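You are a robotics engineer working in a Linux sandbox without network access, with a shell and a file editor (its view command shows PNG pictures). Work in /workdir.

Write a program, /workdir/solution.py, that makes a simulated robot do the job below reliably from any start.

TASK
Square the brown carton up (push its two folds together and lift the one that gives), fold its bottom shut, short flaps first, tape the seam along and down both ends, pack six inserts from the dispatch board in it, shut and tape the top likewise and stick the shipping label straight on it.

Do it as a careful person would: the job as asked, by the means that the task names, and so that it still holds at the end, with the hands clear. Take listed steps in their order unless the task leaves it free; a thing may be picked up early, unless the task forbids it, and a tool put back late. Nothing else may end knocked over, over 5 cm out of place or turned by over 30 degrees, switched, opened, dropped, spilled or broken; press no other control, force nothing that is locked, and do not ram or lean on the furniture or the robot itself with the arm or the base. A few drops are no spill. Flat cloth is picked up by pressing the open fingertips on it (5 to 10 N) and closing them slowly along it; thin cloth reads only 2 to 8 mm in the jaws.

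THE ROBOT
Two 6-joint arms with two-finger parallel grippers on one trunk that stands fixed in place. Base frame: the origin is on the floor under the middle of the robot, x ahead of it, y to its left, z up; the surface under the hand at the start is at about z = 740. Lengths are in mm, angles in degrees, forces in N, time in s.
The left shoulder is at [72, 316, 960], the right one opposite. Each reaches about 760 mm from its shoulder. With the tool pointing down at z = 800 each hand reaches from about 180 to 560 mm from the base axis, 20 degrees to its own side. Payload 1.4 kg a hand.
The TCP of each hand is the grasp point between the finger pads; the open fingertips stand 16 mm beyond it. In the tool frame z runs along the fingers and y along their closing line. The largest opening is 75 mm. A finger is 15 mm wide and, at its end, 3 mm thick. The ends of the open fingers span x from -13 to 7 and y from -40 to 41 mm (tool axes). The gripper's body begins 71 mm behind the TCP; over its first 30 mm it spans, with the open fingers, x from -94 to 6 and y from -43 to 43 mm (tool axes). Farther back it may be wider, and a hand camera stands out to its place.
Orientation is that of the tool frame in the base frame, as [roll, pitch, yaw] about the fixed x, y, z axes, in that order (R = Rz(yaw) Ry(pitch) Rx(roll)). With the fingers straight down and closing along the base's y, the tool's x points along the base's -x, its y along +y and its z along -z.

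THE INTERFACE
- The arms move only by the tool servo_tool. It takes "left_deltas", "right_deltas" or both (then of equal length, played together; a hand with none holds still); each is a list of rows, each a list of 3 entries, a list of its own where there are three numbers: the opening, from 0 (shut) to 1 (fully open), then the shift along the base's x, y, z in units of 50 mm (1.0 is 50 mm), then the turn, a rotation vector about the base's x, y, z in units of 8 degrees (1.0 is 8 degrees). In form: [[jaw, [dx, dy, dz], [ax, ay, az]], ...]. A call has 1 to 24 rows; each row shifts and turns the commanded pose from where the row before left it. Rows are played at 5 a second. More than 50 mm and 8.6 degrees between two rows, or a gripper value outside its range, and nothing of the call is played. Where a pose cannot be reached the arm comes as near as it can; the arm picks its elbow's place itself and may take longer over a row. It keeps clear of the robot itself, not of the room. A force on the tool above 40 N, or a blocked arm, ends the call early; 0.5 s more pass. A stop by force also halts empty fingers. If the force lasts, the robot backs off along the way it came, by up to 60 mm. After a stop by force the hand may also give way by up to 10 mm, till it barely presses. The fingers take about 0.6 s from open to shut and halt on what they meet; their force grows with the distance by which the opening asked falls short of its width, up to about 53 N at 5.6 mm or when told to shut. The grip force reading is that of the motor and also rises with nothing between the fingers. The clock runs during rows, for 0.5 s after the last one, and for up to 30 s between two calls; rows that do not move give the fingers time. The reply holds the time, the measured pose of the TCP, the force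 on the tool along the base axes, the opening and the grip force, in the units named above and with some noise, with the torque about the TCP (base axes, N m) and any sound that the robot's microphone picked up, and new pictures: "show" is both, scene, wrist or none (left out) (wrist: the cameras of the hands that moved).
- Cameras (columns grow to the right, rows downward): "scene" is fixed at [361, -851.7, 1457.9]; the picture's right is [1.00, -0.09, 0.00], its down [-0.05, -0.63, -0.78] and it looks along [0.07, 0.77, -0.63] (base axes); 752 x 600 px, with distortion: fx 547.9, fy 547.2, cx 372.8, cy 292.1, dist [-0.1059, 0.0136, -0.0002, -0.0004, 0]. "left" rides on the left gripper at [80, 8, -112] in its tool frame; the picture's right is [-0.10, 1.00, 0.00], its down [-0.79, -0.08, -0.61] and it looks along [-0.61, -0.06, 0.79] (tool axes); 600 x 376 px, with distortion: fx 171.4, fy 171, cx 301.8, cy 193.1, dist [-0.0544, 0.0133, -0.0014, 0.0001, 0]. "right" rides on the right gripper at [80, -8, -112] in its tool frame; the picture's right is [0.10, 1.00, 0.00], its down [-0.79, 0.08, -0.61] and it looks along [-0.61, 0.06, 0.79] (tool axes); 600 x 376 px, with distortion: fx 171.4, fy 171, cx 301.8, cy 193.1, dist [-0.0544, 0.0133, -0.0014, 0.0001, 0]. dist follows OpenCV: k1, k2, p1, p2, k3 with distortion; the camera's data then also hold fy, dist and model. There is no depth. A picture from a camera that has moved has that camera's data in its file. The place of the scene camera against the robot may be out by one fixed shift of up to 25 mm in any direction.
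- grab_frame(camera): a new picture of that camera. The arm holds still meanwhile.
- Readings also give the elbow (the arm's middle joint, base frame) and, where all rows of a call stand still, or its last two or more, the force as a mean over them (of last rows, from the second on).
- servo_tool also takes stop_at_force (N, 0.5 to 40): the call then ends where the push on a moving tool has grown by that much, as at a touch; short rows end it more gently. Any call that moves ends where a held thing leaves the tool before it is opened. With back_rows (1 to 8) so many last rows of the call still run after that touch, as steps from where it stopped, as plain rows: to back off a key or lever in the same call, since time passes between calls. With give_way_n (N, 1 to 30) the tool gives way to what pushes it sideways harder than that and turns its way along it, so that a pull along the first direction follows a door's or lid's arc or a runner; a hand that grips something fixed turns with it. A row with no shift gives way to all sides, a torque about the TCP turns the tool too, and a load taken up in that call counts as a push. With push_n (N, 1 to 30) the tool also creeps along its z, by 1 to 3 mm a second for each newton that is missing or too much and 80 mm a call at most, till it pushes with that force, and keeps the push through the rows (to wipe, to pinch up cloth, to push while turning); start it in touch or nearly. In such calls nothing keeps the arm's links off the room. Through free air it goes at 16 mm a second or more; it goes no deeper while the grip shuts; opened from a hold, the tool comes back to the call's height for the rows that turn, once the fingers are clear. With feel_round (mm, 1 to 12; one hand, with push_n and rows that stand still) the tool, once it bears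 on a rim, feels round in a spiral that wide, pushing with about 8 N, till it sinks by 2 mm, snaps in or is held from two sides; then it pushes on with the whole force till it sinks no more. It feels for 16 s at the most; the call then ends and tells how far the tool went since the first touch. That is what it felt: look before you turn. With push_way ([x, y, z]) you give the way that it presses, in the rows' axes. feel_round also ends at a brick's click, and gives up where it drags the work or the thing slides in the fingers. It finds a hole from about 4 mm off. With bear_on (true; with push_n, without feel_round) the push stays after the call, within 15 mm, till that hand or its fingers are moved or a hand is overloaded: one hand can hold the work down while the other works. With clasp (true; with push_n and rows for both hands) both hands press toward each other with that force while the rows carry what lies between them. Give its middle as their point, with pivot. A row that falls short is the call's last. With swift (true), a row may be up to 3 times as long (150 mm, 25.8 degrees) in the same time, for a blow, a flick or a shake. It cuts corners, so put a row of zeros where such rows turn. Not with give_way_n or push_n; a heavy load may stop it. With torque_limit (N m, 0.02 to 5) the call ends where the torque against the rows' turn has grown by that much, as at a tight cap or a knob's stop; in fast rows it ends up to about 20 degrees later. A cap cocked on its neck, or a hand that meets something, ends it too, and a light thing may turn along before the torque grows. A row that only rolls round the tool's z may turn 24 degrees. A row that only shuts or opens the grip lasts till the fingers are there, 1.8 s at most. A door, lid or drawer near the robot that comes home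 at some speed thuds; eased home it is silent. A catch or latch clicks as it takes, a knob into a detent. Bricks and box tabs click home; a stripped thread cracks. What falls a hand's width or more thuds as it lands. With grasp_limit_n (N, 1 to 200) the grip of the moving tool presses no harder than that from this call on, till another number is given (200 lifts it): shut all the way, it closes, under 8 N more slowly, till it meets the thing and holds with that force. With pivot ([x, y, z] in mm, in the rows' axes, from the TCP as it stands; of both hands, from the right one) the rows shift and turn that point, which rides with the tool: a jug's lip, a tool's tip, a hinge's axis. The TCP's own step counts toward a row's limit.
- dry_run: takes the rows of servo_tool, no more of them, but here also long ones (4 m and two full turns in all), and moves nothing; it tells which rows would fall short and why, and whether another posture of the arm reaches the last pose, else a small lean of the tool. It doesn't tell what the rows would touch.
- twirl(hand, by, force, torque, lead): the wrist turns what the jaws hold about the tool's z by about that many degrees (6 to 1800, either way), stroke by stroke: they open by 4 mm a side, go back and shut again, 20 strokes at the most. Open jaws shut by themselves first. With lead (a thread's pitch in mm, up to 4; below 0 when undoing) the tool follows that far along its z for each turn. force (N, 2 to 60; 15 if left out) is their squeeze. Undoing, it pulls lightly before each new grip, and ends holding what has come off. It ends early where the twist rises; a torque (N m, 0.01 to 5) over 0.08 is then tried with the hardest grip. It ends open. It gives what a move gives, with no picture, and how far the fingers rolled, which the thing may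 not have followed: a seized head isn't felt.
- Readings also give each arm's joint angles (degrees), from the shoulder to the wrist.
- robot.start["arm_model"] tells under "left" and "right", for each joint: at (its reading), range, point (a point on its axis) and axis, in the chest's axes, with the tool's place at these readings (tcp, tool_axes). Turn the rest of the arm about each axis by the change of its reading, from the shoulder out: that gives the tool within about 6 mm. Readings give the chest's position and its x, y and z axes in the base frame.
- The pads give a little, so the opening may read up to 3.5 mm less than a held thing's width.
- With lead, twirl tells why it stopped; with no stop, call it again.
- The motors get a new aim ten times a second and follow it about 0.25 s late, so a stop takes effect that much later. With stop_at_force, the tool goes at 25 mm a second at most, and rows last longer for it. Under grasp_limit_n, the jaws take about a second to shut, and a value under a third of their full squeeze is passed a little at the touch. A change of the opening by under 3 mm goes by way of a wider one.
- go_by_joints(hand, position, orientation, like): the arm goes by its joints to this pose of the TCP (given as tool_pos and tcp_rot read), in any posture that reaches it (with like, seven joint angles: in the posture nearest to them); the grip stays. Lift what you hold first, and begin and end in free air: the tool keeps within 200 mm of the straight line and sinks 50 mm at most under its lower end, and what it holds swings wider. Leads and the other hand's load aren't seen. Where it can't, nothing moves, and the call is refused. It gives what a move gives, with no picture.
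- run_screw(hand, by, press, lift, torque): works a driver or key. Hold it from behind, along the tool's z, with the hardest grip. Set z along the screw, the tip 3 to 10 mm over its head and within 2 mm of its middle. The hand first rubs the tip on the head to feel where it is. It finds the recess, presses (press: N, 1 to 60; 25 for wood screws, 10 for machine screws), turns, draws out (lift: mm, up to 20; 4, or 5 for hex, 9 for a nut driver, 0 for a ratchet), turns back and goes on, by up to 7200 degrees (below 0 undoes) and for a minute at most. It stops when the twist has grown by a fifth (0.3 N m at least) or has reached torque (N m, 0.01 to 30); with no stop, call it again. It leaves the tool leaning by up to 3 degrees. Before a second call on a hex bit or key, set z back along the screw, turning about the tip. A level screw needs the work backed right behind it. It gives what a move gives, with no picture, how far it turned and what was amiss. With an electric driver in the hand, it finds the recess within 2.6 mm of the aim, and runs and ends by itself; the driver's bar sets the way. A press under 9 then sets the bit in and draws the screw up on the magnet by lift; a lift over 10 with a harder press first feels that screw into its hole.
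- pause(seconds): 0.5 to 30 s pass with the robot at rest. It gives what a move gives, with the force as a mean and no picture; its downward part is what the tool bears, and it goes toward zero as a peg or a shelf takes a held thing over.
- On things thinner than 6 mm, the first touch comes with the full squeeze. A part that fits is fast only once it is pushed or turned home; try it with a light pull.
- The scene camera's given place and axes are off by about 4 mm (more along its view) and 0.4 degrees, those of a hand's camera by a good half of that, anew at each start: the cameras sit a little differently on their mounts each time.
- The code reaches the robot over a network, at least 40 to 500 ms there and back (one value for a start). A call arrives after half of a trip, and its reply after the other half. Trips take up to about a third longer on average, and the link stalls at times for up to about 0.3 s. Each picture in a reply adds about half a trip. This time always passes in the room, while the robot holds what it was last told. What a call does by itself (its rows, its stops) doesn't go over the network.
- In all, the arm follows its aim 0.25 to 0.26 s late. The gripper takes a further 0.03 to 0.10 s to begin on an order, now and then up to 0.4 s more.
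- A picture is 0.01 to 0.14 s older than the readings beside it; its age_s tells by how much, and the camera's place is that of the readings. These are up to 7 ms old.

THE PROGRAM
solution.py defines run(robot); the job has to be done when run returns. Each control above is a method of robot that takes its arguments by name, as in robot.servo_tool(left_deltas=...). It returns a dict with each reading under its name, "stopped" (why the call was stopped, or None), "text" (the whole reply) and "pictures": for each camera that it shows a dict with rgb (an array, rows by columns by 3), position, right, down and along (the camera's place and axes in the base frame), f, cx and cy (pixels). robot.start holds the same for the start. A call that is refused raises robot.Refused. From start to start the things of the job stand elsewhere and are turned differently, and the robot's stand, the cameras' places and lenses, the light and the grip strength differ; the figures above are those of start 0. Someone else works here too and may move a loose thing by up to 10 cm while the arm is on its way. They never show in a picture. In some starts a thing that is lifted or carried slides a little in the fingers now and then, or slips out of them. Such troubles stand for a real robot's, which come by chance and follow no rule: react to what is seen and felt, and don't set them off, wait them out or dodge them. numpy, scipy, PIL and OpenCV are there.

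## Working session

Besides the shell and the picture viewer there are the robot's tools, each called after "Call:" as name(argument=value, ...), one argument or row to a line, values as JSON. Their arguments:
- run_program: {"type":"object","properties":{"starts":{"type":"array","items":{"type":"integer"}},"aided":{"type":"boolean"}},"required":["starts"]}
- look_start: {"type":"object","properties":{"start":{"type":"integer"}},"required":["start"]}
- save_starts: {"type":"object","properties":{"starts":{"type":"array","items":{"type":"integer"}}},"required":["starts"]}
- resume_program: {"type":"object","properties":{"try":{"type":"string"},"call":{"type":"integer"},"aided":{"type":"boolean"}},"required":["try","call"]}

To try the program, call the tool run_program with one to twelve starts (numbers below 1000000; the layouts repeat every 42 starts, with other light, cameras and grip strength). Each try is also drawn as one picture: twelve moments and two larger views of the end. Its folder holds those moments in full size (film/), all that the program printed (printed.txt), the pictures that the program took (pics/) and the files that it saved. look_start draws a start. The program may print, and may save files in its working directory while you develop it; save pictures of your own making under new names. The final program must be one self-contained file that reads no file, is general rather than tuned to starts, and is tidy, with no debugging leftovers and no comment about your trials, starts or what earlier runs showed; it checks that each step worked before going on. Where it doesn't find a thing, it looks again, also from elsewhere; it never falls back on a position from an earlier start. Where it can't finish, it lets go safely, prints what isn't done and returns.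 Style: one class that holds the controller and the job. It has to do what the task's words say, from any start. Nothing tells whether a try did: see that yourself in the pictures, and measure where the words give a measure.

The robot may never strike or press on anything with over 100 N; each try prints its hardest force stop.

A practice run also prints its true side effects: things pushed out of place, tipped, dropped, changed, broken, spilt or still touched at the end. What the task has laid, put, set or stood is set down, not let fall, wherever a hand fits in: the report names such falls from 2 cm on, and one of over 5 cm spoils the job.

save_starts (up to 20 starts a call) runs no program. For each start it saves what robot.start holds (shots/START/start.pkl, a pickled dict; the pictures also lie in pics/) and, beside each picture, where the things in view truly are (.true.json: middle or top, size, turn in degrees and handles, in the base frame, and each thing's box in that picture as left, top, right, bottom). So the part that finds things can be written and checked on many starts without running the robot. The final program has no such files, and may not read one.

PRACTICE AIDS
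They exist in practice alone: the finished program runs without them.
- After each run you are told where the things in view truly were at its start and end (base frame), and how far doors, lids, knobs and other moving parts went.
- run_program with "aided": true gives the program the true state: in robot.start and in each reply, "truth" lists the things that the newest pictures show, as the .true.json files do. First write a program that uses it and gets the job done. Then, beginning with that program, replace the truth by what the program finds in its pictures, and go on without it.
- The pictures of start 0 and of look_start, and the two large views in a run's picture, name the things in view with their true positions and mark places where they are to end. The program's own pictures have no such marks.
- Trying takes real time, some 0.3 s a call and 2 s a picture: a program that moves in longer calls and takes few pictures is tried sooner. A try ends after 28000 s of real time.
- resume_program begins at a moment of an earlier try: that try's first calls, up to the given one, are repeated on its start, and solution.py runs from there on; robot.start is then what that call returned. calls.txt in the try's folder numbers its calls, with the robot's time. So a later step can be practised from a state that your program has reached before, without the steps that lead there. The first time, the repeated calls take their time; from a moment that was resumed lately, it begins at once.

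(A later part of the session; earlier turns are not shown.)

Call:
run_program(
  starts=[0,1,2,3,4,5],
  aided=true,
)

```text
start 0: the program ran to its end; ended at 143 s after 95 calls; force stops 0; side effects: none; picture: runs/032_start0/film.png
truly, at the start (base frame, mm): brown carton middle [429.0, 29.0, 742.0], turned -92.0 degrees; insert middle [388.0, 241.0, 765.0], turned 134.0 degrees; brown carton inside top [384.0, 30.0, 828.0], turned -92.0 degrees; insert middle [330.0, 299.0, 765.0], turned 136.0 degrees; insert middle [474.0, 443.0, 765.0], turned 133.0 degrees; insert middle [460.0, 313.0, 765.0], turned 135.0 degrees; insert middle [402.0, 371.0, 765.0], turned 137.0 degrees; insert middle [532.0, 386.0, 765.0], turned 136.0 degrees; shipping label middle [485.0, -489.0, 823.0], turned -86.0 degrees; brown carton front bottom flap middle [335.0, 32.0, 742.0], turned to 0.0 degrees (shut 90.0, open 0.0); brown carton left bottom flap middle [340.0, 67.0, 749.0], turned to 0.0 degrees (shut 90.0, open 0.0); brown carton back bottom flap middle [330.0, -138.0, 752.0], turned to 0.0 degrees (shut 90.0, open 0.0); brown carton right bottom flap middle [333.0, -173.0, 745.0], turned to -0.0 degrees (shut 90.0, open 0.0); brown carton left wall middle [430.0, 64.0, 749.0], turned to 2.0 degrees (shut 90.0, open 0.0); brown carton back wall middle [424.0, -141.0, 752.0], turned to 178.0 degrees (shut 90.0, open 0.0); brown carton right wall middle [423.0, -176.0, 745.0], turned to 2.0 degrees (shut 90.0, open 0.0)
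truly, at the end (base frame, mm): insert middle [388.0, 241.0, 765.0], turned 134.0 degrees; insert middle [330.0, 299.0, 765.0], turned 136.0 degrees; insert middle [474.0, 443.0, 765.0], turned 133.0 degrees; insert middle [460.0, 313.0, 765.0], turned 135.0 degrees; insert middle [402.0, 371.0, 765.0], turned 137.0 degrees; insert middle [532.0, 386.0, 765.0], turned 136.0 degrees; shipping label middle [485.0, -489.0, 823.0], turned -86.0 degrees; blue tape gun middle [433.0, -353.0, 777.0], turned 6.0 degrees; taping board middle [435.0, -423.0, 744.0], turned -86.0 degrees; label feeder middle [511.0, -487.0, 785.0], turned -86.0 degrees; dispatch board middle [434.0, 345.0, 744.0], turned 135.0 degrees; brown carton right bottom flap middle [333.0, -173.0, 745.0], turned to -0.0 degrees (shut 90.0, open 0.0); brown carton back bottom flap middle [330.0, -138.0, 752.0], turned to 0.0 degrees (shut 90.0, open 0.0); brown carton back wall middle [424.0, -141.0, 752.0], turned to 178.0 degrees (shut 90.0, open 0.0); brown carton right top flap middle [513.0, -178.0, 745.0], turned to -0.0 degrees (shut 90.0, open 0.0); brown carton back top flap middle [518.0, -143.0, 752.0], turned to 0.0 degrees (shut 90.0, open 0.0)
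truly, parts that move: brown carton front bottom flap turns from 90 (shut) to 0 (open) degrees: 0 at the start, 0 to 0 on the way, 0 at the end; brown carton left bottom flap turns from 90 (shut) to 0 (open) degrees: 0 at the start, 0 to 0 on the way, 0 at the end; brown carton back bottom flap turns from 90 (shut) to 0 (open) degrees: 0 at the start, 0 to 0 on the way, 0 at the end; brown carton right bottom flap turns from 90 (shut) to 0 (open) degrees: -0 at the start, -0 to -0 on the way, -0 at the end; brown carton left wall turns from 90 (shut) to 0 (open) degrees: 2 at the start, 2 to 2 on the way, 2 at the end; brown carton back wall turns from 90 (shut) to 0 (open) degrees: 178 at the start, 178 to 178 on the way, 178 at the end; brown carton right wall turns from 90 (shut) to 0 (open) degrees: 2 at the start, 2 to 2 on the way, 2 at the end; brown carton right top flap turns from 90 (shut) to 0 (open) degrees: -0 at the start, -0 to -0 on the way, -0 at the end

start 1: the program ran to its end; ended at 130 s after 95 calls; force stops 0; side effects: none; picture: runs/032_start1/film.png
truly, at the start (base frame, mm): insert middle [629.0, 220.0, 765.0], turned -101.0 degrees; brown carton inside top [466.0, 28.0, 828.0], turned -92.0 degrees; insert middle [445.0, 341.0, 765.0], turned -101.0 degrees; insert middle [645.0, 300.0, 765.0], turned -103.0 degrees; insert middle [529.0, 240.0, 765.0], turned -100.0 degrees; insert middle [429.0, 261.0, 765.0], turned -104.0 degrees; insert middle [545.0, 320.0, 765.0], turned -102.0 degrees; shipping label middle [532.0, -476.0, 823.0], turned -87.0 degrees; brown carton back bottom flap middle [410.0, -139.0, 752.0], turned to 0.0 degrees (shut 90.0, open 0.0); brown carton front bottom flap middle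 [417.0, 30.0, 742.0], turned to 0.0 degrees (shut 90.0, open 0.0); brown carton left bottom flap middle [422.0, 65.0, 749.0], turned to 0.0 degrees (shut 90.0, open 0.0); brown carton right bottom flap middle [412.0, -175.0, 745.0], turned to -0.0 degrees (shut 90.0, open 0.0); dispatch board middle [533.0, 281.0, 744.0], turned -102.0 degrees; brown carton back wall middle [504.0, -143.0, 752.0], turned to 178.0 degrees (shut 90.0, open 0.0); brown carton left wall middle [512.0, 62.0, 749.0], turned to 2.0 degrees (shut 90.0, open 0.0); brown carton right wall middle [502.0, -179.0, 745.0], turned to 2.0 degrees (shut 90.0, open 0.0)
truly, at the end (base frame, mm): insert middle [629.0, 220.0, 765.0], turned -101.0 degrees; brown carton inside top [466.0, 28.0, 828.0], turned -92.0 degrees; insert middle [445.0, 341.0, 765.0], turned -101.0 degrees; insert middle [645.0, 300.0, 765.0], turned -103.0 degrees; insert middle [529.0, 240.0, 765.0], turned -100.0 degrees; insert middle [429.0, 261.0, 765.0], turned -104.0 degrees; insert middle [545.0, 320.0, 765.0], turned -102.0 degrees; shipping label middle [532.0, -476.0, 823.0], turned -87.0 degrees; taping board middle [483.0, -408.0, 744.0], turned -87.0 degrees; blue tape gun middle [483.0, -339.0, 777.0], turned 5.0 degrees; label feeder middle [558.0, -475.0, 785.0], turned -87.0 degrees; dispatch board middle [533.0, 281.0, 744.0], turned -102.0 degrees; brown carton back bottom flap middle [410.0, -139.0, 752.0], turned to 0.0 degrees (shut 90.0, open 0.0); brown carton back wall middle [504.0, -143.0, 752.0], turned to 178.0 degrees (shut 90.0, open 0.0); brown carton left bottom flap middle [422.0, 65.0, 749.0], turned to 0.0 degrees (shut 90.0, open 0.0); brown carton right top flap middle [592.0, -182.0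, 745.0], turned to -0.0 degrees (shut 90.0, open 0.0)
truly, parts that move: brown carton back bottom flap turns from 90 (shut) to 0 (open) degrees: 0 at the start, 0 to 0 on the way, 0 at the end; brown carton front bottom flap turns from 90 (shut) to 0 (open) degrees: 0 at the start, 0 to 0 on the way, 0 at the end; brown carton left bottom flap turns from 90 (shut) to 0 (open) degrees: 0 at the start, 0 to 0 on the way, 0 at the end; brown carton right bottom flap turns from 90 (shut) to 0 (open) degrees: -0 at the start, -0 to -0 on the way, -0 at the end; brown carton back wall turns from 90 (shut) to 0 (open) degrees: 178 at the start, 178 to 178 on the way, 178 at the end; brown carton left wall turns from 90 (shut) to 0 (open) degrees: 2 at the start, 2 to 2 on the way, 2 at the end; brown carton right wall turns from 90 (shut) to 0 (open) degrees: 2 at the start, 2 to 2 on the way, 2 at the end; brown carton right top flap turns from 90 (shut) to 0 (open) degrees: -0 at the start, -0 to -0 on the way, -0 at the end

start 2: the program ran to its end; ended at 137 s after 95 calls; force stops 0; side effects: none; picture: runs/032_start2/film.png
truly, at the start (base frame, mm): brown carton middle [338.0, -74.0, 742.0], turned -91.0 degrees; insert middle [539.0, 170.0, 765.0], turned 21.0 degrees; brown carton inside top [294.0, -73.0, 828.0], turned -91.0 degrees; insert middle [464.0, 137.0, 765.0], turned 24.0 degrees; insert middle [424.0, 231.0, 765.0], turned 23.0 degrees; insert middle [383.0, 324.0, 765.0], turned 22.0 degrees; insert middle [499.0, 263.0, 765.0], turned 25.0 degrees; insert middle [458.0, 357.0, 765.0], turned 24.0 degrees; shipping label middle [443.0, -582.0, 823.0], turned -91.0 degrees; brown carton left bottom flap middle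 [249.0, -37.0, 749.0], turned to 0.0 degrees (shut 90.0, open 0.0); brown carton front bottom flap middle [245.0, -72.0, 742.0], turned to 0.0 degrees (shut 90.0, open 0.0); brown carton left wall middle [339.0, -39.0, 749.0], turned to 2.0 degrees (shut 90.0, open 0.0); dispatch board middle [463.0, 243.0, 744.0], turned 23.0 degrees; brown carton left top flap middle [429.0, -41.0, 749.0], turned to 0.0 degrees (shut 90.0, open 0.0); brown carton front top flap middle [432.0, -76.0, 742.0], turned to 0.0 degrees (shut 90.0, open 0.0); brown carton back bottom flap middle [241.0, -242.0, 752.0], turned to 0.0 degrees (shut 90.0, open 0.0)
truly, at the end (base frame, mm): insert middle [539.0, 170.0, 765.0], turned 21.0 degrees; insert middle [464.0, 137.0, 765.0], turned 24.0 degrees; insert middle [424.0, 231.0, 765.0], turned 23.0 degrees; insert middle [383.0, 324.0, 765.0], turned 22.0 degrees; insert middle [499.0, 263.0, 765.0], turned 25.0 degrees; insert middle [458.0, 357.0, 765.0], turned 24.0 degrees; shipping label middle [443.0, -582.0, 823.0], turned -91.0 degrees; blue tape gun middle [404.0, -443.0, 777.0], turned 1.0 degrees; taping board middle [399.0, -511.0, 744.0], turned -91.0 degrees; label feeder middle [469.0, -583.0, 785.0], turned -91.0 degrees; brown carton back wall middle [335.0, -244.0, 752.0], turned to 178.0 degrees (shut 90.0, open 0.0); dispatch board middle [463.0, 243.0, 744.0], turned 23.0 degrees; brown carton right bottom flap middle [244.0, -277.0, 745.0], turned to -0.0 degrees (shut 90.0, open 0.0); brown carton back top flap middle [429.0, -246.0, 752.0], turned to 0.0 degrees (shut 90.0, open 0.0); brown carton back bottom flap middle [241.0, -242.0, 752.0], turned to 0.0 degrees (shut 90.0, open 0.0); brown carton front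 top flap middle [432.0, -76.0, 742.0], turned to 0.0 degrees (shut 90.0, open 0.0)
truly, parts that move: brown carton left bottom flap turns from 90 (shut) to 0 (open) degrees: 0 at the start, 0 to 0 on the way, 0 at the end; brown carton front bottom flap turns from 90 (shut) to 0 (open) degrees: 0 at the start, 0 to 0 on the way, 0 at the end; brown carton left wall turns from 90 (shut) to 0 (open) degrees: 2 at the start, 2 to 2 on the way, 2 at the end; brown carton left top flap turns from 90 (shut) to 0 (open) degrees: 0 at the start, 0 to 0 on the way, 0 at the end; brown carton front top flap turns from 90 (shut) to 0 (open) degrees: 0 at the start, 0 to 0 on the way, 0 at the end; brown carton back bottom flap turns from 90 (shut) to 0 (open) degrees: 0 at the start, 0 to 0 on the way, 0 at the end; brown carton right wall turns from 90 (shut) to 0 (open) degrees: 2 at the start, 2 to 2 on the way, 2 at the end; brown carton back wall turns from 90 (shut) to 0 (open) degrees: 178 at the start, 178 to 178 on the way, 178 at the end

start 3: the program ran to its end; ended at 136 s after 95 calls; force stops 0; side effects: none; picture: runs/032_start3/film.png
truly, at the start (base frame, mm): brown carton middle [410.0, 71.0, 742.0], turned -92.0 degrees; insert middle [482.0, 480.0, 765.0], turned 120.0 degrees; brown carton inside top [365.0, 73.0, 828.0], turned -92.0 degrees; insert middle [354.0, 301.0, 765.0], turned 121.0 degrees; insert middle [526.0, 410.0, 765.0], turned 123.0 degrees; insert middle [440.0, 356.0, 765.0], turned 122.0 degrees; insert middle [310.0, 370.0, 765.0], turned 123.0 degrees; insert middle [396.0, 425.0, 765.0], turned 124.0 degrees; shipping label middle [470.0, -433.0, 823.0], turned -91.0 degrees; brown carton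 front bottom flap middle [316.0, 75.0, 742.0], turned to 0.0 degrees (shut 90.0, open 0.0); brown carton left bottom flap middle [321.0, 110.0, 749.0], turned to 0.0 degrees (shut 90.0, open 0.0); brown carton back bottom flap middle [309.0, -94.0, 752.0], turned to 0.0 degrees (shut 90.0, open 0.0); dispatch board middle [421.0, 392.0, 744.0], turned 122.0 degrees; brown carton right bottom flap middle [311.0, -130.0, 745.0], turned to -0.0 degrees (shut 90.0, open 0.0); brown carton left wall middle [411.0, 106.0, 749.0], turned to 2.0 degrees (shut 90.0, open 0.0); brown carton back wall middle [403.0, -98.0, 752.0], turned to 178.0 degrees (shut 90.0, open 0.0)
truly, at the end (base frame, mm): brown carton middle [410.0, 71.0, 742.0], turned -92.0 degrees; insert middle [482.0, 480.0, 765.0], turned 120.0 degrees; brown carton inside top [365.0, 73.0, 828.0], turned -92.0 degrees; insert middle [354.0, 301.0, 765.0], turned 121.0 degrees; insert middle [526.0, 410.0, 765.0], turned 123.0 degrees; insert middle [440.0, 356.0, 765.0], turned 122.0 degrees; insert middle [310.0, 370.0, 765.0], turned 123.0 degrees; insert middle [396.0, 425.0, 765.0], turned 124.0 degrees; shipping label middle [470.0, -433.0, 823.0], turned -91.0 degrees; label feeder middle [496.0, -433.0, 785.0], turned -91.0 degrees; taping board middle [427.0, -362.0, 744.0], turned -91.0 degrees; blue tape gun middle [432.0, -293.0, 777.0], turned 1.0 degrees; dispatch board middle [421.0, 392.0, 744.0], turned 122.0 degrees; brown carton left bottom flap middle [321.0, 110.0, 749.0], turned to 0.0 degrees (shut 90.0, open 0.0); brown carton right wall middle [401.0, -134.0, 745.0], turned to 2.0 degrees (shut 90.0, open 0.0); brown carton right bottom flap middle [311.0, -130.0, 745.0], turned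 to -0.0 degrees (shut 90.0, open 0.0)
truly, parts that move: brown carton front bottom flap turns from 90 (shut) to 0 (open) degrees: 0 at the start, 0 to 0 on the way, 0 at the end; brown carton left bottom flap turns from 90 (shut) to 0 (open) degrees: 0 at the start, 0 to 0 on the way, 0 at the end; brown carton back bottom flap turns from 90 (shut) to 0 (open) degrees: 0 at the start, 0 to 0 on the way, 0 at the end; brown carton right bottom flap turns from 90 (shut) to 0 (open) degrees: -0 at the start, -0 to -0 on the way, -0 at the end; brown carton left wall turns from 90 (shut) to 0 (open) degrees: 2 at the start, 2 to 2 on the way, 2 at the end; brown carton back wall turns from 90 (shut) to 0 (open) degrees: 178 at the start, 178 to 178 on the way, 178 at the end; brown carton right wall turns from 90 (shut) to 0 (open) degrees: 2 at the start, 2 to 2 on the way, 2 at the end; brown carton back top flap turns from 90 (shut) to 0 (open) degrees: 0 at the start, 0 to 0 on the way, 0 at the end

start 4: the program ran to its end; ended at 126 s after 95 calls; force stops 0; side effects: none; picture: runs/032_start4/film.png
truly, at the start (base frame, mm): brown carton middle [520.0, 72.0, 742.0], turned -93.0 degrees; insert middle [514.0, 499.0, 765.0], turned -137.0 degrees; brown carton inside top [476.0, 75.0, 828.0], turned -93.0 degrees; insert middle [582.0, 423.0, 765.0], turned -138.0 degrees; insert middle [589.0, 292.0, 765.0], turned -137.0 degrees; insert middle [521.0, 368.0, 765.0], turned -136.0 degrees; insert middle [650.0, 347.0, 765.0], turned -139.0 degrees; insert middle [453.0, 444.0, 765.0], turned -140.0 degrees; shipping label middle [599.0, -429.0, 823.0], turned -88.0 degrees; brown carton back bottom flap middle [418.0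, -93.0, 752.0], turned to 0.0 degrees (shut 90.0, open 0.0); brown carton front bottom flap middle [426.0, 77.0, 742.0], turned to 0.0 degrees (shut 90.0, open 0.0); brown carton right bottom flap middle [420.0, -128.0, 745.0], turned to -0.0 degrees (shut 90.0, open 0.0); brown carton left bottom flap middle [432.0, 112.0, 749.0], turned to 0.0 degrees (shut 90.0, open 0.0); brown carton back wall middle [512.0, -97.0, 752.0], turned to 178.0 degrees (shut 90.0, open 0.0); brown carton left wall middle [522.0, 107.0, 749.0], turned to 2.0 degrees (shut 90.0, open 0.0); brown carton back top flap middle [605.0, -102.0, 752.0], turned to 0.0 degrees (shut 90.0, open 0.0)
truly, at the end (base frame, mm): brown carton middle [520.0, 72.0, 742.0], turned -93.0 degrees; insert middle [514.0, 499.0, 765.0], turned -137.0 degrees; brown carton inside top [476.0, 75.0, 828.0], turned -93.0 degrees; insert middle [582.0, 423.0, 765.0], turned -138.0 degrees; insert middle [589.0, 292.0, 765.0], turned -137.0 degrees; insert middle [521.0, 368.0, 765.0], turned -136.0 degrees; insert middle [650.0, 347.0, 765.0], turned -139.0 degrees; insert middle [453.0, 444.0, 765.0], turned -140.0 degrees; shipping label middle [599.0, -429.0, 823.0], turned -88.0 degrees; taping board middle [551.0, -361.0, 744.0], turned -88.0 degrees; dispatch board middle [549.0, 398.0, 744.0], turned -138.0 degrees; blue tape gun middle [552.0, -292.0, 777.0], turned 4.0 degrees; label feeder middle [625.0, -428.0, 785.0], turned -88.0 degrees; brown carton left bottom flap middle [432.0, 112.0, 749.0], turned to 0.0 degrees (shut 90.0, open 0.0); brown carton front bottom flap middle [426.0, 77.0, 742.0], turned to 0.0 degrees (shut 90.0, open 0.0); brown carton back bottom flap middle [418.0, -93.0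, 752.0], turned to 0.0 degrees (shut 90.0, open 0.0)
truly, parts that move: brown carton back bottom flap turns from 90 (shut) to 0 (open) degrees: 0 at the start, 0 to 0 on the way, 0 at the end; brown carton front bottom flap turns from 90 (shut) to 0 (open) degrees: 0 at the start, 0 to 0 on the way, 0 at the end; brown carton right bottom flap turns from 90 (shut) to 0 (open) degrees: -0 at the start, -0 to -0 on the way, -0 at the end; brown carton left bottom flap turns from 90 (shut) to 0 (open) degrees: 0 at the start, 0 to 0 on the way, 0 at the end; brown carton back wall turns from 90 (shut) to 0 (open) degrees: 178 at the start, 178 to 178 on the way, 178 at the end; brown carton left wall turns from 90 (shut) to 0 (open) degrees: 2 at the start, 2 to 2 on the way, 2 at the end; brown carton back top flap turns from 90 (shut) to 0 (open) degrees: 0 at the start, 0 to 0 on the way, 0 at the end; brown carton right wall turns from 90 (shut) to 0 (open) degrees: 2 at the start, 2 to 2 on the way, 2 at the end

start 5: the program ran to its end; ended at 123 s after 95 calls; force stops 0; side effects: none; picture: runs/032_start5/film.png
truly, at the start (base frame, mm): insert middle [503.0, 356.0, 765.0], turned 31.0 degrees; brown carton inside top [442.0, 119.0, 828.0], turned -85.0 degrees; insert middle [574.0, 397.0, 765.0], turned 28.0 degrees; insert middle [452.0, 444.0, 765.0], turned 30.0 degrees; insert middle [401.0, 532.0, 765.0], turned 29.0 degrees; insert middle [472.0, 573.0, 765.0], turned 31.0 degrees; insert middle [523.0, 485.0, 765.0], turned 32.0 degrees; shipping label middle [497.0, -389.0, 823.0], turned -80.0 degrees; brown carton front bottom flap middle [393.0, 115.0, 742.0], turned to 0.0 degrees (shut 90.0, open 0.0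); brown carton left bottom flap middle [394.0, 150.0, 749.0], turned to 0.0 degrees (shut 90.0, open 0.0); brown carton back bottom flap middle [407.0, -54.0, 752.0], turned to 0.0 degrees (shut 90.0, open 0.0); brown carton right bottom flap middle [414.0, -89.0, 745.0], turned to -0.0 degrees (shut 90.0, open 0.0); brown carton left wall middle [484.0, 158.0, 749.0], turned to 2.0 degrees (shut 90.0, open 0.0); brown carton back wall middle [501.0, -46.0, 752.0], turned to 178.0 degrees (shut 90.0, open 0.0); dispatch board middle [490.0, 461.0, 744.0], turned 30.0 degrees; brown carton left top flap middle [573.0, 166.0, 749.0], turned to 0.0 degrees (shut 90.0, open 0.0)
truly, at the end (base frame, mm): brown carton middle [487.0, 123.0, 742.0], turned -85.0 degrees; insert middle [503.0, 356.0, 765.0], turned 31.0 degrees; brown carton inside top [442.0, 119.0, 828.0], turned -85.0 degrees; insert middle [574.0, 397.0, 765.0], turned 28.0 degrees; insert middle [452.0, 444.0, 765.0], turned 30.0 degrees; insert middle [401.0, 532.0, 765.0], turned 29.0 degrees; insert middle [472.0, 573.0, 765.0], turned 31.0 degrees; insert middle [523.0, 485.0, 765.0], turned 32.0 degrees; shipping label middle [497.0, -389.0, 823.0], turned -80.0 degrees; taping board middle [441.0, -328.0, 744.0], turned -80.0 degrees; label feeder middle [523.0, -385.0, 785.0], turned -80.0 degrees; blue tape gun middle [432.0, -260.0, 777.0], turned 12.0 degrees; dispatch board middle [490.0, 461.0, 744.0], turned 30.0 degrees; brown carton left bottom flap middle [394.0, 150.0, 749.0], turned to 0.0 degrees (shut 90.0, open 0.0); brown carton left wall middle [484.0, 158.0, 749.0], turned to 2.0 degrees (shut 90.0, open 0.0); brown carton front bottom flap middle [393.0, 115.0, 742.0], turned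 to 0.0 degrees (shut 90.0, open 0.0)
truly, parts that move: brown carton front bottom flap turns from 90 (shut) to 0 (open) degrees: 0 at the start, 0 to 0 on the way, 0 at the end; brown carton left bottom flap turns from 90 (shut) to 0 (open) degrees: 0 at the start, 0 to 0 on the way, 0 at the end; brown carton back bottom flap turns from 90 (shut) to 0 (open) degrees: 0 at the start, 0 to 0 on the way, 0 at the end; brown carton right bottom flap turns from 90 (shut) to 0 (open) degrees: -0 at the start, -0 to -0 on the way, -0 at the end; brown carton left wall turns from 90 (shut) to 0 (open) degrees: 2 at the start, 2 to 2 on the way, 2 at the end; brown carton back wall turns from 90 (shut) to 0 (open) degrees: 178 at the start, 178 to 178 on the way, 178 at the end; brown carton left top flap turns from 90 (shut) to 0 (open) degrees: 0 at the start, 0 to 0 on the way, 0 at the end; brown carton right top flap turns from 90 (shut) to 0 (open) degrees: -0 at the start, -0 to -0 on the way, -0 at the end
```

```bash
cd /workdir; ls runs | tail -7; tail -qn1 runs/03[2-7]*/log.txt
```

```text
031_start0
032_start0
032_start1
032_start2
032_start3
032_start4
032_start5
real 240.503235578537 1798046336.2473927 143.4 95
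real 214.26929831504822 1798046336.2495058 129.6 95
real 236.42744398117065 1798046336.2473783 136.7 95
real 231.13109040260315 1798046336.2494767 136.3 95
real 198.56605291366577 1798046385.597018 125.6 95
real 198.40437054634094 1798046383.953319 122.5 95
```

```bash
cd /workdir; ls; ls dev runs | head -100; wc -l dev/*.py solution.py; cat dev/ctl.py
```

```text
dev
pics
runs
shots
solution.py
start0
dev:
__pycache__
ctl.py
fake
fastik.py
geo.py
kin.py
lg
mont.py
views.pk

runs:
004_start0
005_start0
006_start0
007_start0
008_start0
009_start0
010_start0
011_start0
012_start0
013_start0
014_start0
015_start0
016_start0
017_start0
018_start0
019_start0
020_start0
021_start0
022_start0
023_start0
024_start0
025_start0
026_start0
027_start0
028_start0
029_start0
030_start0
031_start0
032_start0
032_start1
032_start2
032_start3
032_start4
032_start5
  208 dev/ctl.py
   19 dev/fastik.py
   25 dev/geo.py
   69 dev/kin.py
   15 dev/mont.py
   29 solution.py
  365 total
import numpy as np, time, pickle, os
from kin import *
np.set_printoptions(precision=1,suppress=True,linewidth=150)
H=('left','right')
def lerp(M0,M1,t,piv=None):
    rv=Rot.from_matrix(M1[:3,:3]@M0[:3,:3].T).as_rotvec()
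    R=Rot.from_rotvec(rv*t).as_matrix()@M0[:3,:3]
    piv=np.zeros(3) if piv is None else np.asarray(piv,float)
    return T(R,ap(M0,piv)*(1-t)+ap(M1,piv)*t-R@piv)
def gap(M0,M1):
    return np.linalg.norm(M1[:3,3]-M0[:3,3]),np.degrees(Rot.from_matrix(M1[:3,:3]@M0[:3,:3].T).magnitude())
def shift(M,d): M=M.copy(); M[:3,3]+=d; return M
import builtins
_f=None
def print(*a):
    global _f
    if _f is None: _f=open('log.txt','a') if '/runs/' in os.getcwd() else __import__('sys').stdout
    builtins.print(*a,file=_f,flush=True)
TIP=A([-3,0,16.])
def tip(R,p,t=TIP): return T(R,A(p,float)-R@t)
class Ctl:
    def __init__(s,robot):
        s.robot=robot; s.r=robot.start; s.n=0; s.pics=dict(robot.start['pictures']); s.truth={}
        s.cmd={h:s.pose(h) for h in H}; s.jaw={h:min(1,s.r[h+'_opening']/75) for h in H}
        s.t0=time.time(); s.note(s.r)
    def note(s,r):
        if r.get('truth'): s.fresh={t['name'] for t in r['truth']}
        for t in r.get('truth') or []:
            if t['name']!='insert': s.truth[t['name']]=t
        s.pics.update(r.get('pictures') or {})
    def call(s,name,**k):
        r=getattr(s.robot,name)(**k); s.n+=1; s.note(r)
        if 't' in r: s.r=r
        return r
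    def save(s,name):
        d={k:v for k,v in s.__dict__.items() if k not in('robot','pics')}
        if isinstance(s.robot,Fake): return
        pickle.dump(d,open(name+'.pkl','wb')); print('== checkpoint',name,'call',s.n,'t',s.r['t'],'real',round(time.time()-s.t0))
    def load(s,run,name):
        d=pickle.load(open(f'/workdir/runs/{run}/{name}.pkl','rb')); d.pop('t0'); d.pop('r'); s.__dict__.update(d)
    def pose(s,h):
        if isinstance(s.robot,Fake) and hasattr(s,'cmd'): return s.cmd[h].copy()
        return T(Rot.from_euler('xyz',s.r[h+'_tcp_rot'],degrees=True).as_matrix(),s.r[h+'_tool_pos'])
    def force(s,h): return A(s.r.get(h+'_mean force',s.r[h+'_ft_force']))
    def log(s,tag,hs=H):
        if isinstance(s.robot,Fake): return print(tag,*[(ik(h,s.cmd[h])[0],s.cmd[h][:3,3]) for h in hs])
        o=f'[{s.n}] {tag} t={s.r["t"]}'
        for h in hs:
            P=s.pose(h); o+=f' | {h[0]} p{P[:3,3]} e{P[:3,3]-s.cmd[h][:3,3]} a{gap(P,s.cmd[h])[1]:.1f} F{s.force(h)} o{s.r[h+"_opening"]}'
        print(o, s.r['stopped'] or '', s.extra())
    def extra(s):
        return [l for l in s.r['text'].split('\n') if not l.startswith(('t:','left_','right_','chest','left joints','right joints'))] or ''
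    def play(s,paths,jaws={},**k):
        """paths: hand -> list of poses"""
        for h,p in paths.items():
            for j,M in enumerate(p):
                if margin(h,M)<-1: raise RuntimeError(f'unreachable {h} row {j}/{len(p)} {M[:3,3]} {ik(h,M)[0]} {ik(h,M)[2]:.0f}')
        n=max(len(p) for p in paths.values()); show=k.pop('show',None)
        for i in range(0,n,24):
            kw=dict(k); 
            for h,p in paths.items():
                rows=[]
                for j in range(i,min(n,i+24)):
                    M=p[min(j,len(p)-1)]; C=s.cmd[h]
                    if h in jaws: s.jaw[h]=float(jaws[h][min(j,len(jaws[h])-1)]) if np.ndim(jaws[h]) else float(jaws[h])
                    rows.append([s.jaw[h],((M[:3,3]-C[:3,3])/50).tolist(),(np.degrees(Rot.from_matrix(M[:3,:3]@C[:3,:3].T).as_rotvec())/8).tolist()])
                    s.cmd[h]=M
                kw[h+'_deltas']=rows
            if show and i+24>=n: kw['show']=show
            r=s.call('servo_tool',**kw)
            if r['stopped']:
                s.log('STOP')
                for h in paths: s.cmd[h]=s.pose(h)
                return False
        return True
    def line(s,h,Ms,step=30,turn=7,piv=None):
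        out=[]; C=s.cmd[h]
        for M in Ms:
            d,a=gap(C,M); n=max(1,int(np.ceil(max(d/step,a/turn))))
            out+=[lerp(C,M,(i+1)/n,piv) for i in range(n)]; C=M
        return out
    def jline(s,h,M,step=40,turn=8):
        q0,q1=ik(h,s.cmd[h])[0],ik(h,M)[0]
        if margin(h,M)<0: raise RuntimeError(f'UNREACHABLE {h} {M[:3,3]} {q1} {ik(h,M)[2]}')
        n=1
        while True:
            P=[fk(h,q0+(q1-q0)*i/n) for i in range(n+1)]; P[0]=s.cmd[h]
            if all(d<=step and a<=turn for d,a in map(gap,P[:-1],P[1:])): return P[1:]
            n+=1
    def go(s,left=None,right=None,jaws={},step=30,turn=7,joint=False,hold=0,piv=None,**k):
        paths={}
        for h,M in (('left',left),('right',right)):
            if M is None: continue
            if joint: paths[h]=s.jline(h,M)
            else:
                Ms=M if isinstance(M,list) else [M]
                for m in Ms:
                    if margin(h,m)<0: print('UNREACHABLE',h,ik(h,m)[0],ik(h,m)[2])
                paths[h]=s.line(h,Ms,step,turn,piv)
            paths[h]+=[paths[h][-1]]*hold
        return s.play(paths,jaws,**k)
    def via(s,**k):
        '''joint-space path through poses'''
        paths={}
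        for h in H:
            if h in k:
                C=s.cmd[h]; P=[]
                for M in k.pop(h): P+=s.jline(h,M); s.cmd[h]=M
                s.cmd[h]=C; paths[h]=P+[P[-1]]
        return s.play(paths,**k)
    def grip(s,h,j,n=1,**k): return s.play({h:[s.cmd[h]]*n},{h:j},**k)
    def snap(s,*cams):
        from PIL import Image
        for c in cams:
            s.call('grab_frame',camera=c)
        return s.pics[cams[-1]]
    def keep(s,name,*cams):
        from PIL import Image
        s.snap(*cams)
        if isinstance(s.robot,Fake): return
        for c in cams:
            Image.fromarray(s.pics[c]['rgb']).save(f'{name}_{c}.png')
            pickle.dump(dict(cam=s.pics[c],r={k:v for k,v in s.r.items() if k not in('pictures',)},truth=dict(s.truth),cmd=dict(s.cmd)),open(f'{name}_{c}.pk','wb'))
    def angles(s):
        if isinstance(s.robot,Fake): return
        o=' '.join(f"{k[13:].replace(' bottom flap','B').replace(' top flap','T').replace(' wall','W')}={v['now']:.0f}" for k,v in sorted(s.truth.items()) if 'now' in v and k in s.fresh)
        c=s.truth.get('brown carton'); i=s.truth.get('brown carton inside')
        print('   ',o,c and 'brown carton' in s.fresh and (c['centre'],c['yaw'],c['tilt']),i and i['top'], [(k,v.get('centre'),v.get('yaw'),v.get('tilt')) if 'gun' in k else v for k,v in s.truth.items() if k in s.fresh and ('tape' in k)])
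def campose(pos,target,up,h='right'):
    """tool pose whose camera stands at pos, with tool z toward the target"""
    R=frame(A(target,float)-pos,x=up)
    return T(R,A(pos,float)-R@A([80,8 if h=='left' else -8,-112]))
KP=A([80,80,80,10,10,10.])
def jac(h,q,pt):
    P0=ap(fk(h,q),pt)
    return np.stack([(ap(fk(h,q+0.01*e),pt)-P0)/np.radians(0.01)/1000 for e in np.eye(6)],1)
def bias(h,M,loads):
    """command that holds the tool at M while it exerts these forces (tool point, base force)"""
    q=ik(h,M)[0]; tau=sum(jac(h,q,pt).T@A(F,float) for pt,F in loads)
    return fk(h,q+np.degrees(tau/KP))

SG={'left':1,'right':-1}
def side(h,beta,pitch,yaw=0):
    """hand leaning outward by beta, camera outermost, its neutral direction pitch below the horizontal"""
    s=SG[h]; b=np.radians(beta); u=rot(Y,pitch)@X
    return rot(Z,yaw)@frame(np.cos(b)*u-s*np.sin(b)*Y,x=s*Y)
def both(f): return dict(left=f('left'),right=f('right'))
class Fake:
    """stands in for the robot, to check reach offline"""
    def __init__(s,run=None,name=None):
        import pickle
        s.start=pickle.load(open('/workdir/shots/0/start.pkl','rb'))
    def __getattr__(s,n):
        return lambda **k: dict(s.start)
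EDGE=A([-13,0,16.])
def track(c,plan,ts,F0={},gain=0.7,cap=9,step=14,tag='',watch=None,pt=TIP,**k):
    """plan(h,t)->(pose, 3x3 axes of the force frame); the force needed is learnt on the way"""
    hs=k.pop('hands',H); F={h:A(F0.get(h,[0,0,0]),float) for h in hs}
    for t in ts:
        want={h:plan(h,t) for h in hs}
        ok=c.go(**{h:bias(h,M,[(pt,B@F[h])]) for h,(M,B) in want.items()},step=step,**k)
        o=f'{tag} {t}'
        for h,(M,B) in want.items():
            e=ap(M,pt)-ap(c.pose(h),pt)
            if isinstance(c.robot,Fake): e*=0
            J=jac(h,ik(h,M)[0],pt); C=J@np.diag(1/KP)@J.T*1000
            F[h]+=gain*B.T@np.linalg.solve(C+np.eye(3),e)
            F[h]*=min(1,cap/max(1e-6,np.linalg.norm(F[h])))
            o+=f' | {h[0]} err{B.T@e} F{F[h]} read{B.T@c.force(h)}'
        print(o)
        if watch: watch(t)
        if not ok: break
    return F
ROLLER=A([141,-50,0.])
def gun(p,d,th):
    d=unit(d); t=np.radians(th); gx=-np.cos(t)*d-np.sin(t)*Z
    R=frame(np.cross(Z,d),x=gx); return T(R,A(p,float)-R@ROLLER)
def grasp(g,rev,x=-58): return T(rot(Y,-g)@DOWN@rot(Z,180*rev),[x,-18.5,-4])
def carton(c):
    """frame of the standing carton from the truth: x along the seam"""
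    c.snap('scene'); t=c.truth
    l,r=A(t['brown carton left wall']['centre']),A(t['brown carton right wall']['centre'])
    return T(frame(Z,x=l-r),[*((l+r)/2)[:2],0])
def settle(c,h,M,loads=[],n=2,**k):
    off=np.eye(4)
    B=bias(h,M,loads) if loads else M
    c.go(**{h:B},hold=1,**k)
    for i in range(n):
        P=c.pose(h); d,a=gap(P,M)
        if (d<2.5 and a<1.2) or isinstance(c.robot,Fake): break
        q=ik(h,c.cmd[h])[0]+ik(h,M)[0]-ik(h,P)[0]
        c.go(**{h:fk(h,q)},hold=1)
def carton(c):
    if isinstance(c.robot,Fake): return T(rot(Z,156),[437,-55,0])
    c.snap('scene'); t=c.truth['brown carton inside']
    a=t['yaw']%180; a+=180*(a<60)
    return T(rot(Z,a),[*t['top'][:2],0])
def guntruth(c):
    t=c.truth['blue tape gun']; return t['centre'],t['handles'][0],t['yaw'],t['tilt']
def gunpose(g):
    """true gun frame from the truth record (roll about the handle from the tilt, sign unknown: left out)"""
    c=A(g['centre']); v=A(g['handles'][0])-c
    return c,v
def trueroller(C,g):
    c=ap(inv(C),g['centre']); v=ap(inv(C),g['handles'][0])-c
    a=np.arctan2(v[2],v[0])+np.arctan2(18.5,93)
    lean=v[1]/93
    return c+A([-141*np.cos(a)+50*np.sin(a),-141*lean,-141*np.sin(a)-50*np.cos(a)]),np.degrees(a)
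```

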